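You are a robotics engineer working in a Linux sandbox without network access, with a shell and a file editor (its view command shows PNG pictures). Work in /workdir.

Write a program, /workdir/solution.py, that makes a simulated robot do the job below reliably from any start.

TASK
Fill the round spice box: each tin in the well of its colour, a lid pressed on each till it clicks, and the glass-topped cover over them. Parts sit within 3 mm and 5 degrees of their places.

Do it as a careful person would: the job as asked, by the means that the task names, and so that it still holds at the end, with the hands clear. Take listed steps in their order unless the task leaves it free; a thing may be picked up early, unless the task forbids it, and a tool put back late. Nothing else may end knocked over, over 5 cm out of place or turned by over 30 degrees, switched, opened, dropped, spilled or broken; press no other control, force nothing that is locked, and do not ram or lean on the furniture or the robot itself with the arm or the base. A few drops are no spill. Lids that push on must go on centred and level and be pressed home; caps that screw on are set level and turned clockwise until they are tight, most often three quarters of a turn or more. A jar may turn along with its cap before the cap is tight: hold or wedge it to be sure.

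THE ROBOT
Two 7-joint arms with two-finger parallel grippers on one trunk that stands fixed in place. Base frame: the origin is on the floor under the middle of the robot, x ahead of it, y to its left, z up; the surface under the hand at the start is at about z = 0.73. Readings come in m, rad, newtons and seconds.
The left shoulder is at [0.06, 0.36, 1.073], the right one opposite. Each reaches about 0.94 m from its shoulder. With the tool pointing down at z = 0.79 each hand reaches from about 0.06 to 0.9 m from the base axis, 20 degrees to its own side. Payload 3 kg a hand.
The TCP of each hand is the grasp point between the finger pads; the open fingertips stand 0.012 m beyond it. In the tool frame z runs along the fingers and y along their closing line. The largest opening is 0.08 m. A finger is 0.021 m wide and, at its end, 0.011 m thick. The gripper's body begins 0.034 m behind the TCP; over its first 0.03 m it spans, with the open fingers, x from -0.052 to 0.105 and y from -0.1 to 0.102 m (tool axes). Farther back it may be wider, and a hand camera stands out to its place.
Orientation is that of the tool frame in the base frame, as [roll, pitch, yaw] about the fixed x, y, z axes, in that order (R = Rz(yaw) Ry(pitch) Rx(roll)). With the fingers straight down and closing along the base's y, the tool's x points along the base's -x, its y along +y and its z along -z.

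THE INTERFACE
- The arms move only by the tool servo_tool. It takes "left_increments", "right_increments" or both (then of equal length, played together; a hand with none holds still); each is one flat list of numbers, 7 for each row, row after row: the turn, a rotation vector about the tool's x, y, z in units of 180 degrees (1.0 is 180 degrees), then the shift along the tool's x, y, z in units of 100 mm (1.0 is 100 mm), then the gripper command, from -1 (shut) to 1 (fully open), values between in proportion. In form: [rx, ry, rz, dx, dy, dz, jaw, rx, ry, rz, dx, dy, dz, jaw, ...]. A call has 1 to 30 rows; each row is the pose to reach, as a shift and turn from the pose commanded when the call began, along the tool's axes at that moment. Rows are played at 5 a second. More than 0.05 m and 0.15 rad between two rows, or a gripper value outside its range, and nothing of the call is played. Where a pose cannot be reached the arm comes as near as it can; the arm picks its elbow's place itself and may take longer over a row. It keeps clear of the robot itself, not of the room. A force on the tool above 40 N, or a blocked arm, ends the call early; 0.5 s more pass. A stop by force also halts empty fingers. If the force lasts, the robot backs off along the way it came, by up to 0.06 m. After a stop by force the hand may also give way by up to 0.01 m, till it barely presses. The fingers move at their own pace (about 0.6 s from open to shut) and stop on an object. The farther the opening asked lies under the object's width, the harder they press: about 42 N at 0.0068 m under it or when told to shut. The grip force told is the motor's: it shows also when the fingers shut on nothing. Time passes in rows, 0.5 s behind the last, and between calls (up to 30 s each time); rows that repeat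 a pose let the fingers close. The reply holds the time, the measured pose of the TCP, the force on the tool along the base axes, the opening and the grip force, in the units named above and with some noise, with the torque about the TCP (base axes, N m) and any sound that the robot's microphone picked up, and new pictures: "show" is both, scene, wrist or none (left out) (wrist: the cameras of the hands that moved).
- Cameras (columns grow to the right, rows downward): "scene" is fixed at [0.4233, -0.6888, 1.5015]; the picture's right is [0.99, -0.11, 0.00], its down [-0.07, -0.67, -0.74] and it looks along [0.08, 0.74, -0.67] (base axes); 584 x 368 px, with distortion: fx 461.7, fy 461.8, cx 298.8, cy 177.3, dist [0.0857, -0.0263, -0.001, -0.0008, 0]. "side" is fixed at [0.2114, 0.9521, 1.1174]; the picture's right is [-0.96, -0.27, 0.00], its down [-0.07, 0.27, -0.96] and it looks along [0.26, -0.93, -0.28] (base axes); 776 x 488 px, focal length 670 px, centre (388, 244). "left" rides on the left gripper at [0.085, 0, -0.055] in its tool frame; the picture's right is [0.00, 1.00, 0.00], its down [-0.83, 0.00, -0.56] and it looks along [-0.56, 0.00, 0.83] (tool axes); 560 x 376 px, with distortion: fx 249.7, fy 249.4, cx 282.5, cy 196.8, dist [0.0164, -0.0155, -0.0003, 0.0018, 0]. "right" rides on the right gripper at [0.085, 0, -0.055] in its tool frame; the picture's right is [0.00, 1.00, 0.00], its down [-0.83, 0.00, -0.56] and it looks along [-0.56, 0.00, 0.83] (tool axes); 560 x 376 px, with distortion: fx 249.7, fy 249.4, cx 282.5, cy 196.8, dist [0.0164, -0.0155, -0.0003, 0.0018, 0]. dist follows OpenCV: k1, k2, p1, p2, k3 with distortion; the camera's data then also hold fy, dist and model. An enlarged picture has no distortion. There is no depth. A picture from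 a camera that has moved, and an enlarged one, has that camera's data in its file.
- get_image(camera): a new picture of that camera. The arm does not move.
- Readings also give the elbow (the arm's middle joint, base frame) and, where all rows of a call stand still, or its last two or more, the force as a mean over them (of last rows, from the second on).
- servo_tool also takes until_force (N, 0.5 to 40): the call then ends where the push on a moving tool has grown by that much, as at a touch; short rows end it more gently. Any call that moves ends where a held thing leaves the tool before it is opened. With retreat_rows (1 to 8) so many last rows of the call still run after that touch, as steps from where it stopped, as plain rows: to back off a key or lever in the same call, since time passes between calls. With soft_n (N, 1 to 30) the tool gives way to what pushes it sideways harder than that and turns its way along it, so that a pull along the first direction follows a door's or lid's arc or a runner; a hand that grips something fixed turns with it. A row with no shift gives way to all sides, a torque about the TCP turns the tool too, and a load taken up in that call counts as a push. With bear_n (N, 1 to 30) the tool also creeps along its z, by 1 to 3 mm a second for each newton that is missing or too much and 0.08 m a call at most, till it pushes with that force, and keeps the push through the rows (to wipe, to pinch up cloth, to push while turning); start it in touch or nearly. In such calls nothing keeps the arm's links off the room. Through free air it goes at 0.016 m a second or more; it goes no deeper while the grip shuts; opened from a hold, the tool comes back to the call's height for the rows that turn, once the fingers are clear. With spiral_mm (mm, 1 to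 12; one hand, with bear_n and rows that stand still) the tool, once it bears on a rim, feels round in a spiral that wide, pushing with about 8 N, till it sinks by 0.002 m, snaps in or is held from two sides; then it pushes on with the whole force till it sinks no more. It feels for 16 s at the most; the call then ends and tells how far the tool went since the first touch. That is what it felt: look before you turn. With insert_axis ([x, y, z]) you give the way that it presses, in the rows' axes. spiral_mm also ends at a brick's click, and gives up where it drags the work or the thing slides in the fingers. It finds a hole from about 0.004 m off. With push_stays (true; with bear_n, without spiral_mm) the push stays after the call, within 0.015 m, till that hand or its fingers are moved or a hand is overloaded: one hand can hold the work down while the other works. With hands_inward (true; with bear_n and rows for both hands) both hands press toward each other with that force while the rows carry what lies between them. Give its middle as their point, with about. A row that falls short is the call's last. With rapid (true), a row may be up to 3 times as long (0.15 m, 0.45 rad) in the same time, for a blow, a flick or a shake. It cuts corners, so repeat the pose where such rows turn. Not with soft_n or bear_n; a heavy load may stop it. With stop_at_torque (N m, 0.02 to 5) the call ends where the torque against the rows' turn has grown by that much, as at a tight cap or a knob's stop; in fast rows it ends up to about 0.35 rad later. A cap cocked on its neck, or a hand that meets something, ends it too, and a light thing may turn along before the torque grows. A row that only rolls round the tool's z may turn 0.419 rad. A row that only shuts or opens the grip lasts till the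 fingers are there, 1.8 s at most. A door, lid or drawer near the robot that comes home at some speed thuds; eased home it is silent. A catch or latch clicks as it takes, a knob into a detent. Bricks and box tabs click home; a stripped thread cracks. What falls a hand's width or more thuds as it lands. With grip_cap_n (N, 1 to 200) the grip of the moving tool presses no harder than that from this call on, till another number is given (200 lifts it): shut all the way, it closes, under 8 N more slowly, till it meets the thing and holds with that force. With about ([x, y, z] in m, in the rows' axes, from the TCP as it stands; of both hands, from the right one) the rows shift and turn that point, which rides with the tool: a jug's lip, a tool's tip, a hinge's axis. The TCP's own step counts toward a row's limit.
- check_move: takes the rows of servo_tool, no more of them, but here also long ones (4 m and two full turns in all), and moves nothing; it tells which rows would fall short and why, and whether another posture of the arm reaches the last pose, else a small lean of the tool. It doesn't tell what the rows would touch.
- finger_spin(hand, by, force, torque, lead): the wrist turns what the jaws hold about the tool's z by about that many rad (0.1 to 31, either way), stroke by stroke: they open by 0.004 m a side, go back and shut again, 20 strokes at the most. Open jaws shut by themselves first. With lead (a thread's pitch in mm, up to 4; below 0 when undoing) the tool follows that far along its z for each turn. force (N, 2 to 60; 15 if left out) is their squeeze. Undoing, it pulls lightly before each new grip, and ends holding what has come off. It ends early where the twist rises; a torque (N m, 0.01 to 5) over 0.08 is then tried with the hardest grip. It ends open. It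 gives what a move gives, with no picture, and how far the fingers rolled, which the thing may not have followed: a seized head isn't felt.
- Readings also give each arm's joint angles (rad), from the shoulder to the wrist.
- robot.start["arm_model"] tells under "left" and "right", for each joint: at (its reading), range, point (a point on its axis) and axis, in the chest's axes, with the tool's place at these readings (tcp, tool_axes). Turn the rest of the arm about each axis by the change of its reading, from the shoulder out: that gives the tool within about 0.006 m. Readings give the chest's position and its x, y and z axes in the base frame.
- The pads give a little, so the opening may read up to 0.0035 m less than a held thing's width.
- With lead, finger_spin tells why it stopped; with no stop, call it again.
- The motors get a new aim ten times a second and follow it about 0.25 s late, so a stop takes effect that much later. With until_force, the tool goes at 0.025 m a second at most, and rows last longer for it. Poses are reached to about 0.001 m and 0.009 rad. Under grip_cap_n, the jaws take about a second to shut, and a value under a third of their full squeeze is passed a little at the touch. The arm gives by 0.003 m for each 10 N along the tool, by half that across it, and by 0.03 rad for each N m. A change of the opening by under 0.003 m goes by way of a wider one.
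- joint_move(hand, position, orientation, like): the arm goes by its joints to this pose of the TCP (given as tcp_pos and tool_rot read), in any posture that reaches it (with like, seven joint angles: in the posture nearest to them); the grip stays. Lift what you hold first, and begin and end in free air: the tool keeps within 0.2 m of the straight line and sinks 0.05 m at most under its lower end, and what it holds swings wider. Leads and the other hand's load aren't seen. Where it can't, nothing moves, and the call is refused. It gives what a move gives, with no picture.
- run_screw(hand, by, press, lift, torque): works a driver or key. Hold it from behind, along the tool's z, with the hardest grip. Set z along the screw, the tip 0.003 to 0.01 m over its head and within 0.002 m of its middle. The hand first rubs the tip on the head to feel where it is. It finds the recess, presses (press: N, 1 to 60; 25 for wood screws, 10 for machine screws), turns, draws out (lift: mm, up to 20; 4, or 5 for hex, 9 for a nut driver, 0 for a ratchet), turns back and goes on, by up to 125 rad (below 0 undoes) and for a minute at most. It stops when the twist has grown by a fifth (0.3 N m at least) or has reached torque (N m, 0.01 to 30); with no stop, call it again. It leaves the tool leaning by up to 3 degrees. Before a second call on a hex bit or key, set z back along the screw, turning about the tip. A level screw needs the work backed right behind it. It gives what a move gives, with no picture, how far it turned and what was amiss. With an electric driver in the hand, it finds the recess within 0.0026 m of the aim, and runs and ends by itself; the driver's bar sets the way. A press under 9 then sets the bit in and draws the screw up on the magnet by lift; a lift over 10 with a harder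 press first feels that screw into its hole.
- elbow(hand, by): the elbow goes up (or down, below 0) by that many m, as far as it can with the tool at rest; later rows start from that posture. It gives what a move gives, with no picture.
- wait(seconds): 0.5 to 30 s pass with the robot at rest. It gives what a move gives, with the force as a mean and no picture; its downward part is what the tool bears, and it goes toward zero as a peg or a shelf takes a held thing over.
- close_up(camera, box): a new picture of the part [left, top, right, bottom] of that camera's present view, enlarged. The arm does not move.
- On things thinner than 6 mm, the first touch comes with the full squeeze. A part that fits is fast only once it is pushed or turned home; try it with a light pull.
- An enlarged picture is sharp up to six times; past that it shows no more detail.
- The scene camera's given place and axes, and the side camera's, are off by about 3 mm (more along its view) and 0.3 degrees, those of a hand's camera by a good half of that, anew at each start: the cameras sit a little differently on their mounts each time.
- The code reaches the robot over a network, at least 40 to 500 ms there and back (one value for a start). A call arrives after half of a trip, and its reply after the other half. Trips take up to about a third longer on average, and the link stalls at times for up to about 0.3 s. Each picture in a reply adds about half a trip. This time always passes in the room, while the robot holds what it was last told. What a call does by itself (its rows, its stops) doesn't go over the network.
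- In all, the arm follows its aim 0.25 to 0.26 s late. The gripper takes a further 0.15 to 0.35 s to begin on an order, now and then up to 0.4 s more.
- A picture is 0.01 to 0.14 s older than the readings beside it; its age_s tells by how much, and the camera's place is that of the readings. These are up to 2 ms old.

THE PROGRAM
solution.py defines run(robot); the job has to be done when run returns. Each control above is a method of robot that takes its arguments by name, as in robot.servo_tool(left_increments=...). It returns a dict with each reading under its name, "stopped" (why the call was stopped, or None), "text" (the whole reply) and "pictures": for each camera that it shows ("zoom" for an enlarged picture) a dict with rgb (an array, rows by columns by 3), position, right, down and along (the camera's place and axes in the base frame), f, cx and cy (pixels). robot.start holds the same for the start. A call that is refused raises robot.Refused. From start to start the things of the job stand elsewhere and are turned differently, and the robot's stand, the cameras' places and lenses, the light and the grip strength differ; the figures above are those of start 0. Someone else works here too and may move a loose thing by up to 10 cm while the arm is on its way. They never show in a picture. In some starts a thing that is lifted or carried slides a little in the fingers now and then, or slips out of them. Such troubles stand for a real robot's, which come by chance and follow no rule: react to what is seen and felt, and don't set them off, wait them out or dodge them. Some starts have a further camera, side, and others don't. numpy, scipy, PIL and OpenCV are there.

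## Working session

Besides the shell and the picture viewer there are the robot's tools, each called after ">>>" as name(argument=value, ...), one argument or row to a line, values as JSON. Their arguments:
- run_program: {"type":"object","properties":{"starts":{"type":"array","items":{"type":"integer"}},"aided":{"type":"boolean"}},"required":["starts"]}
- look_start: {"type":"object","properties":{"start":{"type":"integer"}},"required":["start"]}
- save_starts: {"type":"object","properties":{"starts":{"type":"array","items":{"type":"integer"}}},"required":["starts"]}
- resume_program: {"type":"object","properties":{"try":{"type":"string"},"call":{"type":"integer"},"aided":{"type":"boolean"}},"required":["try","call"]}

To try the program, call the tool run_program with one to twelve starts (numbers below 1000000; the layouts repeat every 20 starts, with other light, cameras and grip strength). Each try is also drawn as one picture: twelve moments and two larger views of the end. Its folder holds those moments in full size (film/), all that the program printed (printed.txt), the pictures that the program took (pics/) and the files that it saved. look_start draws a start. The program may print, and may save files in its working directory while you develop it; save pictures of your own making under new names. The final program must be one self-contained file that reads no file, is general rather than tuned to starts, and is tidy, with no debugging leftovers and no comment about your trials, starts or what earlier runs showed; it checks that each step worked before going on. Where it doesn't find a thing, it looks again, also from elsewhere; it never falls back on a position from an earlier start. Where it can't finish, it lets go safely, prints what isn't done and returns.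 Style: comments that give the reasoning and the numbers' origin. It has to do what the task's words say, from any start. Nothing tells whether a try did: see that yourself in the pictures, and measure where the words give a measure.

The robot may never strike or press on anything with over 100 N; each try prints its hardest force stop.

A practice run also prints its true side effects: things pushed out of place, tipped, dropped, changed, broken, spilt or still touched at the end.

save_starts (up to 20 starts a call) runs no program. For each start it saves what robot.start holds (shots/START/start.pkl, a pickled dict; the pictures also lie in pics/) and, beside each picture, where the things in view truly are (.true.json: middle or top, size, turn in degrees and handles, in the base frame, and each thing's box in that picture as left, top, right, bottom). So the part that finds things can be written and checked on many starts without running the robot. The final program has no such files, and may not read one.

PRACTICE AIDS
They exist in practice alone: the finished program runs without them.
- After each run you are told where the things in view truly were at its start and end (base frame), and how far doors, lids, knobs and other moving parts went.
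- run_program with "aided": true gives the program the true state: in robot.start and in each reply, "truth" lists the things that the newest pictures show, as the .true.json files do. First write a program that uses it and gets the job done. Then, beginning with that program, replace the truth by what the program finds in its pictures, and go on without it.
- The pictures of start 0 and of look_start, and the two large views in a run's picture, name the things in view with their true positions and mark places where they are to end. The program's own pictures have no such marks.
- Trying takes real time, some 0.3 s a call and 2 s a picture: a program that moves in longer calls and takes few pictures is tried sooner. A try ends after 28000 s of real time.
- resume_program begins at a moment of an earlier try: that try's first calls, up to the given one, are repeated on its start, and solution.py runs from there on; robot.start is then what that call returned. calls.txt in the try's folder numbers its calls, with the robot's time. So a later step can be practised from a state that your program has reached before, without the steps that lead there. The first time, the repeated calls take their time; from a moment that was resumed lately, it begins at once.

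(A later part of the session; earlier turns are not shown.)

>>> run_program(
  starts=[200,201,202,203,204,205,206,207,208,209],
)

```text
start 200: the program ran to its end; ended at 536 s after 315 calls; force stops 0; side effects: none; picture: runs/042_start200/film.png
truly, at the start (base frame, m): round spice block middle [0.453, 0.077, 0.745], turned -86.0 degrees; green cardamom tin middle [0.443, 0.251, 0.752], turned -119.0 degrees; red cloves tin middle [0.712, 0.349, 0.752], turned -90.0 degrees; yellow ginger tin middle [0.378, 0.341, 0.752], turned -121.0 degrees; blue cinnamon tin middle [0.539, 0.274, 0.752], turned -157.0 degrees; white pepper tin middle [0.353, 0.245, 0.752], turned 54.0 degrees; purple fennel tin middle [0.455, 0.328, 0.752], turned -72.0 degrees; black nutmeg tin middle [0.539, 0.359, 0.752], turned 20.0 degrees; glass-topped cover middle [0.429, -0.168, 0.768], turned -94.0 degrees; window lid middle [0.635, 0.27, 0.736], turned 105.0 degrees; window lid middle [0.623, 0.18, 0.736], turned 126.0 degrees; window lid middle [0.635, 0.365, 0.736], turned -9.0 degrees; window lid middle [0.641, 0.016, 0.736], turned 103.0 degrees; window lid middle [0.613, -0.062, 0.736], turned 96.0 degrees; window lid middle [0.752, -0.254, 0.736], turned -86.0 degrees; window lid middle [0.669, -0.213, 0.736], turned 12.0 degrees
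truly, at the end (base frame, m): round spice block middle [0.453, 0.077, 0.745], turned -86.0 degrees; green cardamom tin middle [0.453, 0.078, 0.764], turned -120.0 degrees; red cloves tin middle [0.459, 0.01, 0.764], turned -30.0 degrees; yellow ginger tin middle [0.515, 0.048, 0.764], turned -151.0 degrees; blue cinnamon tin middle [0.509, 0.116, 0.764], turned -157.0 degrees; white pepper tin middle [0.448, 0.146, 0.764], turned 28.0 degrees; purple fennel tin middle [0.391, 0.107, 0.764], turned -102.0 degrees; black nutmeg tin middle [0.397, 0.039, 0.764], turned 25.0 degrees; glass-topped cover middle [0.452, 0.078, 0.79], turned -95.0 degrees; window lid middle [0.448, 0.146, 0.784], turned 74.0 degrees; window lid middle [0.509, 0.116, 0.784], turned 106.0 degrees; window lid middle [0.453, 0.078, 0.784], turned -34.0 degrees; window lid middle [0.391, 0.107, 0.784], turned 123.0 degrees; window lid middle [0.515, 0.048, 0.784], turned 65.0 degrees; window lid middle [0.459, 0.01, 0.784], turned -105.0 degrees; window lid middle [0.397, 0.039, 0.784], turned 47.0 degrees
Looking again: a cover is no longer where it was seen

start 201: the program ran to its end; ended at 562 s after 320 calls; force stops 0; side effects: none; picture: runs/042_start201/film.png
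truly, at the start (base frame, m): round spice block middle [0.465, -0.014, 0.745], turned -94.0 degrees; green cardamom tin middle [0.456, 0.15, 0.752], turned -125.0 degrees; red cloves tin middle [0.61, 0.242, 0.752], turned 26.0 degrees; yellow ginger tin middle [0.364, 0.264, 0.752], turned -171.0 degrees; blue cinnamon tin middle [0.532, 0.153, 0.752], turned -75.0 degrees; white pepper tin middle [0.358, 0.186, 0.752], turned -53.0 degrees; purple fennel tin middle [0.453, 0.241, 0.752], turned -66.0 degrees; black nutmeg tin middle [0.532, 0.261, 0.752], turned 52.0 degrees; glass-topped cover middle [0.433, -0.287, 0.768], turned -113.0 degrees; window lid middle [0.616, 0.145, 0.736], turned -98.0 degrees; window lid middle [0.645, 0.07, 0.736], turned 168.0 degrees; window lid middle [0.652, -0.011, 0.736], turned 77.0 degrees; window lid middle [0.636, -0.101, 0.736], turned 79.0 degrees; window lid middle [0.626, -0.181, 0.736], turned 95.0 degrees; window lid middle [0.621, -0.257, 0.736], turned 99.0 degrees; window lid middle [0.642, -0.337, 0.736], turned 40.0 degrees
truly, at the end (base frame, m): round spice block middle [0.465, -0.014, 0.745], turned -94.0 degrees; green cardamom tin middle [0.465, -0.013, 0.764], turned -125.0 degrees; red cloves tin middle [0.46, -0.081, 0.764], turned 61.0 degrees; yellow ginger tin middle [0.522, -0.052, 0.764], turned -176.0 degrees; blue cinnamon tin middle [0.526, 0.016, 0.764], turned -75.0 degrees; white pepper tin middle [0.471, 0.054, 0.764], turned -29.0 degrees; purple fennel tin middle [0.409, 0.024, 0.764], turned -105.0 degrees; black nutmeg tin middle [0.404, -0.043, 0.764], turned 52.0 degrees; glass-topped cover middle [0.465, -0.013, 0.79], turned -113.0 degrees; window lid middle [0.465, -0.013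, 0.784], turned -68.0 degrees; window lid middle [0.471, 0.054, 0.784], turned 154.0 degrees; window lid middle [0.409, 0.024, 0.784], turned 47.0 degrees; window lid middle [0.526, 0.016, 0.784], turned 83.0 degrees; window lid middle [0.404, -0.043, 0.784], turned 96.0 degrees; window lid middle [0.522, -0.052, 0.784], turned 18.0 degrees; window lid middle [0.46, -0.081, 0.784], turned 65.0 degrees
Looking again: a tin is no longer where it was seen

start 202: the program ran to its end; ended at 575 s after 315 calls; force stops 0; side effects: none; picture: runs/042_start202/film.png
truly, at the start (base frame, m): round spice block middle [0.451, 0.079, 0.745], turned -93.0 degrees; green cardamom tin middle [0.458, 0.245, 0.752], turned -120.0 degrees; red cloves tin middle [0.729, 0.364, 0.752], turned 63.0 degrees; yellow ginger tin middle [0.361, 0.35, 0.752], turned -131.0 degrees; blue cinnamon tin middle [0.544, 0.24, 0.752], turned -74.0 degrees; white pepper tin middle [0.377, 0.256, 0.752], turned -88.0 degrees; purple fennel tin middle [0.459, 0.331, 0.752], turned 169.0 degrees; black nutmeg tin middle [0.572, 0.313, 0.752], turned 102.0 degrees; glass-topped cover middle [0.469, -0.157, 0.768], turned -89.0 degrees; window lid middle [0.626, 0.239, 0.736], turned 75.0 degrees; window lid middle [0.618, 0.16, 0.736], turned 104.0 degrees; window lid middle [0.621, 0.078, 0.736], turned 89.0 degrees; window lid middle [0.63, 0.007, 0.736], turned 90.0 degrees; window lid middle [0.626, -0.082, 0.736], turned 92.0 degrees; window lid middle [0.628, -0.204, 0.736], turned 97.0 degrees; window lid middle [0.733, -0.229, 0.736], turned 136.0 degrees
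truly, at the end (base frame, m): round spice block middle [0.451, 0.079, 0.745], turned -93.0 degrees; green cardamom tin middle [0.45, 0.078, 0.764], turned -120.0 degrees; red cloves tin middle [0.446, 0.011, 0.764], turned 130.0 degrees; yellow ginger tin middle [0.507, 0.041, 0.764], turned -171.0 degrees; blue cinnamon tin middle [0.511, 0.109, 0.764], turned -75.0 degrees; white pepper tin middle [0.454, 0.146, 0.764], turned -58.0 degrees; purple fennel tin middle [0.393, 0.116, 0.764], turned 129.0 degrees; black nutmeg tin middle [0.389, 0.048, 0.764], turned 101.0 degrees; glass-topped cover middle [0.45, 0.079, 0.79], turned -89.0 degrees; window lid middle [0.45, 0.078, 0.784], turned 80.0 degrees; window lid middle [0.454, 0.146, 0.784], turned 89.0 degrees; window lid middle [0.393, 0.116, 0.784], turned 88.0 degrees; window lid middle [0.511, 0.109, 0.784], turned 104.0 degrees; window lid middle [0.389, 0.048, 0.784], turned 110.0 degrees; window lid middle [0.507, 0.041, 0.784], turned 76.0 degrees; window lid middle [0.446, 0.011, 0.784], turned 37.0 degrees
Looking again: a cover is no longer where it was seen

start 203: the program ran to its end; ended at 515 s after 293 calls; force stops 0; side effects: none; picture: runs/042_start203/film.png
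truly, at the start (base frame, m): round spice block middle [0.388, 0.035, 0.745], turned -84.0 degrees; green cardamom tin middle [0.407, 0.236, 0.752], turned -116.0 degrees; red cloves tin middle [0.644, 0.275, 0.752], turned -10.0 degrees; yellow ginger tin middle [0.319, 0.289, 0.752], turned -113.0 degrees; blue cinnamon tin middle [0.493, 0.197, 0.752], turned -87.0 degrees; white pepper tin middle [0.309, 0.199, 0.752], turned -65.0 degrees; purple fennel tin middle [0.403, 0.308, 0.752], turned -89.0 degrees; black nutmeg tin middle [0.518, 0.275, 0.752], turned -65.0 degrees; glass-topped cover middle [0.402, -0.223, 0.768], turned -86.0 degrees; window lid middle [0.585, 0.193, 0.736], turned 102.0 degrees; window lid middle [0.556, 0.111, 0.736], turned 88.0 degrees; window lid middle [0.587, 0.041, 0.736], turned 94.0 degrees; window lid middle [0.555, -0.034, 0.736], turned 100.0 degrees; window lid middle [0.581, -0.299, 0.736], turned -116.0 degrees; window lid middle [0.576, -0.143, 0.736], turned 95.0 degrees; window lid middle [0.685, -0.284, 0.736], turned 49.0 degrees
truly, at the end (base frame, m): round spice block middle [0.388, 0.036, 0.745], turned -84.0 degrees; green cardamom tin middle [0.389, 0.036, 0.764], turned -116.0 degrees; red cloves tin middle [0.395, -0.031, 0.764], turned 51.0 degrees; yellow ginger tin middle [0.45, 0.008, 0.764], turned -142.0 degrees; blue cinnamon tin middle [0.444, 0.076, 0.764], turned -87.0 degrees; white pepper tin middle [0.381, 0.104, 0.764], turned -150.0 degrees; purple fennel tin middle [0.326, 0.064, 0.764], turned -119.0 degrees; black nutmeg tin middle [0.333, -0.004, 0.764], turned -65.0 degrees; glass-topped cover middle [0.387, 0.036, 0.79], turned -85.0 degrees; window lid middle [0.389, 0.036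, 0.784], turned 78.0 degrees; window lid middle [0.381, 0.104, 0.784], turned 69.0 degrees; window lid middle [0.444, 0.076, 0.784], turned 68.0 degrees; window lid middle [0.326, 0.064, 0.784], turned 70.0 degrees; window lid middle [0.395, -0.031, 0.784], turned -81.0 degrees; window lid middle [0.45, 0.008, 0.784], turned 71.0 degrees; window lid middle [0.333, -0.004, 0.784], turned 14.0 degrees

start 204: the program ran to its end; ended at 618 s after 325 calls; force stops 0; side effects: none; picture: runs/042_start204/film.png
truly, at the start (base frame, m): round spice block middle [0.405, -0.029, 0.745], turned -92.0 degrees; green cardamom tin middle [0.513, 0.132, 0.752], turned -9.0 degrees; red cloves tin middle [0.569, 0.228, 0.752], turned -108.0 degrees; yellow ginger tin middle [0.277, 0.222, 0.752], turned -153.0 degrees; blue cinnamon tin middle [0.652, 0.252, 0.752], turned -140.0 degrees; white pepper tin middle [0.373, 0.143, 0.752], turned 51.0 degrees; purple fennel tin middle [0.37, 0.231, 0.752], turned -74.0 degrees; black nutmeg tin middle [0.448, 0.233, 0.752], turned -71.0 degrees; glass-topped cover middle [0.392, -0.271, 0.768], turned -89.0 degrees; window lid middle [0.601, 0.139, 0.736], turned 88.0 degrees; window lid middle [0.565, 0.06, 0.736], turned 76.0 degrees; window lid middle [0.575, -0.021, 0.736], turned 96.0 degrees; window lid middle [0.573, -0.104, 0.736], turned 83.0 degrees; window lid middle [0.59, -0.18, 0.736], turned 83.0 degrees; window lid middle [0.578, -0.261, 0.736], turned 71.0 degrees; window lid middle [0.581, -0.37, 0.736], turned 151.0 degrees
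truly, at the end (base frame, m): round spice block middle [0.405, -0.029, 0.745], turned -92.0 degrees; green cardamom tin middle [0.405, -0.029, 0.764], turned -9.0 degrees; red cloves tin middle [0.402, -0.097, 0.764], turned -70.0 degrees; yellow ginger tin middle [0.462, -0.065, 0.764], turned 167.0 degrees; blue cinnamon tin middle [0.464, 0.003, 0.764], turned -139.0 degrees; white pepper tin middle [0.407, 0.039, 0.764], turned 20.0 degrees; purple fennel tin middle [0.347, 0.007, 0.764], turned -114.0 degrees; black nutmeg tin middle [0.344, -0.061, 0.764], turned -71.0 degrees; glass-topped cover middle [0.404, -0.029, 0.79], turned -89.0 degrees; window lid middle [0.405, -0.029, 0.784], turned 57.0 degrees; window lid middle [0.407, 0.039, 0.784], turned 50.0 degrees; window lid middle [0.347, 0.007, 0.784], turned 61.0 degrees; window lid middle [0.464, 0.003, 0.784], turned 78.0 degrees; window lid middle [0.344, -0.061, 0.784], turned 94.0 degrees; window lid middle [0.462, -0.065, 0.784], turned 39.0 degrees; window lid middle [0.402, -0.097, 0.784], turned 157.0 degrees
Looking again: a tin is no longer where it was seen

start 205: the program ran to its end; ended at 610 s after 351 calls; force stops 0; side effects: none; picture: runs/042_start205/film.png
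truly, at the start (base frame, m): round spice block middle [0.502, 0.04, 0.745], turned -87.0 degrees; green cardamom tin middle [0.502, 0.197, 0.752], turned -109.0 degrees; red cloves tin middle [0.811, 0.253, 0.752], turned 10.0 degrees; yellow ginger tin middle [0.424, 0.309, 0.752], turned 114.0 degrees; blue cinnamon tin middle [0.601, 0.199, 0.752], turned -88.0 degrees; white pepper tin middle [0.422, 0.231, 0.752], turned 146.0 degrees; purple fennel tin middle [0.514, 0.284, 0.752], turned -96.0 degrees; black nutmeg tin middle [0.662, 0.295, 0.752], turned -62.0 degrees; glass-topped cover middle [0.479, -0.216, 0.768], turned 172.0 degrees; window lid middle [0.682, 0.192, 0.736], turned 96.0 degrees; window lid middle [0.661, 0.109, 0.736], turned 82.0 degrees; window lid middle [0.658, 0.034, 0.736], turned 95.0 degrees; window lid middle [0.673, -0.062, 0.736], turned 91.0 degrees; window lid middle [0.662, -0.146, 0.736], turned -125.0 degrees; window lid middle [0.824, -0.261, 0.736], turned 172.0 degrees; window lid middle [0.664, -0.292, 0.736], turned 120.0 degrees
truly, at the end (base frame, m): round spice block middle [0.502, 0.04, 0.745], turned -87.0 degrees; green cardamom tin middle [0.503, 0.041, 0.764], turned -109.0 degrees; red cloves tin middle [0.506, -0.027, 0.764], turned 126.0 degrees; yellow ginger tin middle [0.563, 0.01, 0.764], turned 49.0 degrees; blue cinnamon tin middle [0.559, 0.078, 0.764], turned -88.0 degrees; white pepper tin middle [0.498, 0.109, 0.764], turned 176.0 degrees; purple fennel tin middle [0.441, 0.072, 0.764], turned -132.0 degrees; black nutmeg tin middle [0.445, 0.004, 0.764], turned -62.0 degrees; glass-topped cover middle [0.502, 0.041, 0.79], turned 171.0 degrees; window lid middle [0.503, 0.041, 0.784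], turned 121.0 degrees; window lid middle [0.498, 0.109, 0.784], turned 87.0 degrees; window lid middle [0.559, 0.078, 0.784], turned 75.0 degrees; window lid middle [0.441, 0.072, 0.784], turned 106.0 degrees; window lid middle [0.563, 0.01, 0.784], turned -155.0 degrees; window lid middle [0.445, 0.004, 0.784], turned 57.0 degrees; window lid middle [0.506, -0.027, 0.784], turned 155.0 degrees
Looking again: a cover is no longer where it was seen

start 206: the program ran to its end; ended at 540 s after 291 calls; force stops 0; side effects: none; picture: runs/042_start206/film.png
truly, at the start (base frame, m): round spice block middle [0.4, -0.026, 0.745], turned -92.0 degrees; green cardamom tin middle [0.64, 0.24, 0.752], turned -169.0 degrees; red cloves tin middle [0.568, 0.237, 0.752], turned -111.0 degrees; yellow ginger tin middle [0.308, 0.217, 0.752], turned -94.0 degrees; blue cinnamon tin middle [0.496, 0.134, 0.752], turned 32.0 degrees; white pepper tin middle [0.337, 0.132, 0.752], turned 112.0 degrees; purple fennel tin middle [0.393, 0.238, 0.752], turned -69.0 degrees; black nutmeg tin middle [0.479, 0.228, 0.752], turned -47.0 degrees; glass-topped cover middle [0.371, -0.267, 0.768], turned -95.0 degrees; window lid middle [0.58, 0.139, 0.736], turned 84.0 degrees; window lid middle [0.58, 0.069, 0.736], turned 90.0 degrees; window lid middle [0.591, 0.002, 0.736], turned 2.0 degrees; window lid middle [0.571, -0.072, 0.736], turned 3.0 degrees; window lid middle [0.586, -0.176, 0.736], turned -115.0 degrees; window lid middle [0.592, -0.281, 0.736], turned 88.0 degrees; window lid middle [0.556, -0.359, 0.736], turned -179.0 degrees
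truly, at the end (base frame, m): round spice block middle [0.4, -0.026, 0.745], turned -92.0 degrees; green cardamom tin middle [0.401, -0.025, 0.764], turned -168.0 degrees; red cloves tin middle [0.399, -0.093, 0.764], turned -76.0 degrees; yellow ginger tin middle [0.458, -0.061, 0.764], turned -114.0 degrees; blue cinnamon tin middle [0.461, 0.006, 0.764], turned 32.0 degrees; white pepper tin middle [0.403, 0.043, 0.764], turned 82.0 degrees; purple fennel tin middle [0.343, 0.01, 0.764], turned -109.0 degrees; black nutmeg tin middle [0.341, -0.059, 0.764], turned -46.0 degrees; glass-topped cover middle [0.4, -0.026, 0.79], turned -94.0 degrees; window lid middle [0.401, -0.025, 0.784], turned 94.0 degrees; window lid middle [0.403, 0.043, 0.784], turned 85.0 degrees; window lid middle [0.343, 0.01, 0.784], turned 2.0 degrees; window lid middle [0.461, 0.006, 0.784], turned 4.0 degrees; window lid middle [0.341, -0.059, 0.784], turned -85.0 degrees; window lid middle [0.458, -0.061, 0.784], turned 53.0 degrees; window lid middle [0.399, -0.093, 0.784], turned -149.0 degrees

start 207: the program ran to its end; ended at 550 s after 318 calls; force stops 0; side effects: none; picture: runs/042_start207/film.png
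truly, at the start (base frame, m): round spice block middle [0.41, -0.02, 0.745], turned -90.0 degrees; green cardamom tin middle [0.56, 0.233, 0.752], turned -151.0 degrees; red cloves tin middle [0.661, 0.213, 0.752], turned 126.0 degrees; yellow ginger tin middle [0.309, 0.21, 0.752], turned 66.0 degrees; blue cinnamon tin middle [0.42, 0.164, 0.752], turned -70.0 degrees; white pepper tin middle [0.323, 0.129, 0.752], turned -24.0 degrees; purple fennel tin middle [0.391, 0.249, 0.752], turned 29.0 degrees; black nutmeg tin middle [0.469, 0.249, 0.752], turned -22.0 degrees; glass-topped cover middle [0.388, -0.271, 0.768], turned -91.0 degrees; window lid middle [0.516, 0.142, 0.736], turned -178.0 degrees; window lid middle [0.575, 0.023, 0.736], turned 169.0 degrees; window lid middle [0.58, -0.163, 0.736], turned 88.0 degrees; window lid middle [0.584, -0.073, 0.736], turned 139.0 degrees; window lid middle [0.658, -0.315, 0.736], turned 104.0 degrees; window lid middle [0.57, -0.241, 0.736], turned 82.0 degrees; window lid middle [0.574, -0.319, 0.736], turned 82.0 degrees
truly, at the end (base frame, m): round spice block middle [0.41, -0.02, 0.745], turned -90.0 degrees; green cardamom tin middle [0.411, -0.02, 0.764], turned -151.0 degrees; red cloves tin middle [0.41, -0.088, 0.764], turned -134.0 degrees; yellow ginger tin middle [0.468, -0.054, 0.764], turned 51.0 degrees; blue cinnamon tin middle [0.468, 0.014, 0.764], turned -69.0 degrees; white pepper tin middle [0.41, 0.048, 0.764], turned 6.0 degrees; purple fennel tin middle [0.351, 0.013, 0.764], turned -6.0 degrees; black nutmeg tin middle [0.351, -0.055, 0.764], turned -23.0 degrees; glass-topped cover middle [0.409, -0.02, 0.79], turned -90.0 degrees; window lid middle [0.411, -0.02, 0.784],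 turned 152.0 degrees; window lid middle [0.41, 0.048, 0.784], turned 104.0 degrees; window lid middle [0.468, 0.014, 0.784], turned 93.0 degrees; window lid middle [0.351, 0.013, 0.784], turned 150.0 degrees; window lid middle [0.468, -0.054, 0.784], turned 5.0 degrees; window lid middle [0.351, -0.055, 0.784], turned 81.0 degrees; window lid middle [0.41, -0.088, 0.784], turned 122.0 degrees
Looking again: the hand touched something beside a lid

start 208: the program ran to its end; ended at 583 s after 290 calls; force stops 0; side effects: none; picture: runs/042_start208/film.png
truly, at the start (base frame, m): round spice block middle [0.56, -0.054, 0.745], turned -89.0 degrees; green cardamom tin middle [0.684, 0.206, 0.752], turned 177.0 degrees; red cloves tin middle [0.76, 0.201, 0.752], turned 51.0 degrees; yellow ginger tin middle [0.453, 0.206, 0.752], turned -154.0 degrees; blue cinnamon tin middle [0.637, 0.1, 0.752], turned -90.0 degrees; white pepper tin middle [0.417, 0.105, 0.752], turned -9.0 degrees; purple fennel tin middle [0.608, 0.215, 0.752], turned 168.0 degrees; black nutmeg tin middle [0.534, 0.112, 0.752], turned -147.0 degrees; glass-topped cover middle [0.554, -0.29, 0.768], turned -93.0 degrees; window lid middle [0.724, 0.123, 0.736], turned -89.0 degrees; window lid middle [0.742, 0.031, 0.736], turned 96.0 degrees; window lid middle [0.73, -0.056, 0.736], turned 84.0 degrees; window lid middle [0.71, -0.132, 0.736], turned 86.0 degrees; window lid middle [0.733, -0.23, 0.736], turned 118.0 degrees; window lid middle [0.719, -0.374, 0.736], turned -120.0 degrees; window lid middle [0.847, -0.357, 0.736], turned 164.0 degrees
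truly, at the end (base frame, m): round spice block middle [0.56, -0.054, 0.745], turned -89.0 degrees; green cardamom tin middle [0.56, -0.053, 0.764], turned 177.0 degrees; red cloves tin middle [0.562, -0.121, 0.764], turned 91.0 degrees; yellow ginger tin middle [0.62, -0.086, 0.764], turned 171.0 degrees; blue cinnamon tin middle [0.618, -0.018, 0.764], turned -91.0 degrees; white pepper tin middle [0.559, 0.015, 0.764], turned 21.0 degrees; purple fennel tin middle [0.501, -0.02, 0.764], turned 132.0 degrees; black nutmeg tin middle [0.502, -0.088, 0.764], turned -148.0 degrees; glass-topped cover middle [0.56, -0.053, 0.79], turned -92.0 degrees; window lid middle [0.56, -0.053, 0.784], turned -119.0 degrees; window lid middle [0.559, 0.015, 0.784], turned 132.0 degrees; window lid middle [0.618, -0.018, 0.784], turned 50.0 degrees; window lid middle [0.501, -0.02, 0.784], turned 55.0 degrees; window lid middle [0.62, -0.086, 0.784], turned 88.0 degrees; window lid middle [0.562, -0.121, 0.784], turned -150.0 degrees; window lid middle [0.502, -0.088, 0.784], turned 119.0 degrees

start 209: the program ran to its end; ended at 704 s after 352 calls; force stops 0; side effects: none; picture: runs/042_start209/film.png
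truly, at the start (base frame, m): round spice block middle [0.51, 0.08, 0.745], turned -90.0 degrees; green cardamom tin middle [0.442, 0.255, 0.752], turned -94.0 degrees; red cloves tin middle [0.663, 0.329, 0.752], turned -107.0 degrees; yellow ginger tin middle [0.414, 0.319, 0.752], turned -90.0 degrees; blue cinnamon tin middle [0.613, 0.258, 0.752], turned -3.0 degrees; white pepper tin middle [0.682, 0.249, 0.752], turned -85.0 degrees; purple fennel tin middle [0.5, 0.323, 0.752], turned -103.0 degrees; black nutmeg tin middle [0.587, 0.328, 0.752], turned -63.0 degrees; glass-topped cover middle [0.524, -0.175, 0.768], turned -86.0 degrees; window lid middle [0.792, 0.325, 0.736], turned -18.0 degrees; window lid middle [0.667, 0.173, 0.736], turned 87.0 degrees; window lid middle [0.684, 0.104, 0.736], turned 88.0 degrees; window lid middle [0.673, 0.018, 0.736], turned 82.0 degrees; window lid middle [0.688, -0.066, 0.736], turned 87.0 degrees; window lid middle [0.696, -0.14, 0.736], turned 97.0 degrees; window lid middle [0.706, -0.25, 0.736], turned -160.0 degrees
truly, at the end (base frame, m): round spice block middle [0.51, 0.08, 0.745], turned -90.0 degrees; green cardamom tin middle [0.51, 0.08, 0.764], turned -96.0 degrees; red cloves tin middle [0.51, 0.011, 0.764], turned -64.0 degrees; yellow ginger tin middle [0.569, 0.046, 0.764], turned -125.0 degrees; blue cinnamon tin middle [0.569, 0.114, 0.764], turned -4.0 degrees; white pepper tin middle [0.51, 0.148, 0.764], turned -55.0 degrees; purple fennel tin middle [0.451, 0.114, 0.764], turned -142.0 degrees; black nutmeg tin middle [0.451, 0.045, 0.764], turned -63.0 degrees; glass-topped cover middle [0.509, 0.08, 0.79], turned -86.0 degrees; window lid middle [0.51, 0.08, 0.784], turned -27.0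 degrees; window lid middle [0.51, 0.148, 0.784], turned 62.0 degrees; window lid middle [0.569, 0.114, 0.784], turned 63.0 degrees; window lid middle [0.451, 0.114, 0.784], turned 62.0 degrees; window lid middle [0.569, 0.046, 0.784], turned 47.0 degrees; window lid middle [0.451, 0.045, 0.784], turned 67.0 degrees; window lid middle [0.51, 0.011, 0.784], turned 170.0 degrees
Looking again: the tin slipped out of the left hand
Looking again: the cover slipped out of the right hand
```

```bash
cd /workdir; cmp solution.py dev/final_v5.py && echo "solution.py is final_v5"; cmp solution.py runs/042_start209/solution.py && echo "same as tried"; ls -d runs/04*; tail -n 3 runs/042_*/printed.txt
```

```text
solution.py is final_v5
same as tried
runs/040_start181
runs/040_start185
runs/040_start194
runs/041_start199
runs/042_start200
runs/042_start201
runs/042_start202
runs/042_start203
runs/042_start204
runs/042_start205
runs/042_start206
runs/042_start207
runs/042_start208
runs/042_start209
==> runs/042_start200/printed.txt <==
Looking again: a cover is no longer where it was seen

==> runs/042_start201/printed.txt <==
Looking again: a tin is no longer where it was seen

==> runs/042_start202/printed.txt <==
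Looking again: a cover is no longer where it was seen

==> runs/042_start203/printed.txt <==

==> runs/042_start204/printed.txt <==
Looking again: a tin is no longer where it was seen

==> runs/042_start205/printed.txt <==
Looking again: a cover is no longer where it was seen

==> runs/042_start206/printed.txt <==

==> runs/042_start207/printed.txt <==
Looking again: the hand touched something beside a lid

==> runs/042_start208/printed.txt <==

==> runs/042_start209/printed.txt <==
Looking again: the tin slipped out of the left hand
Looking again: the cover slipped out of the right hand
```

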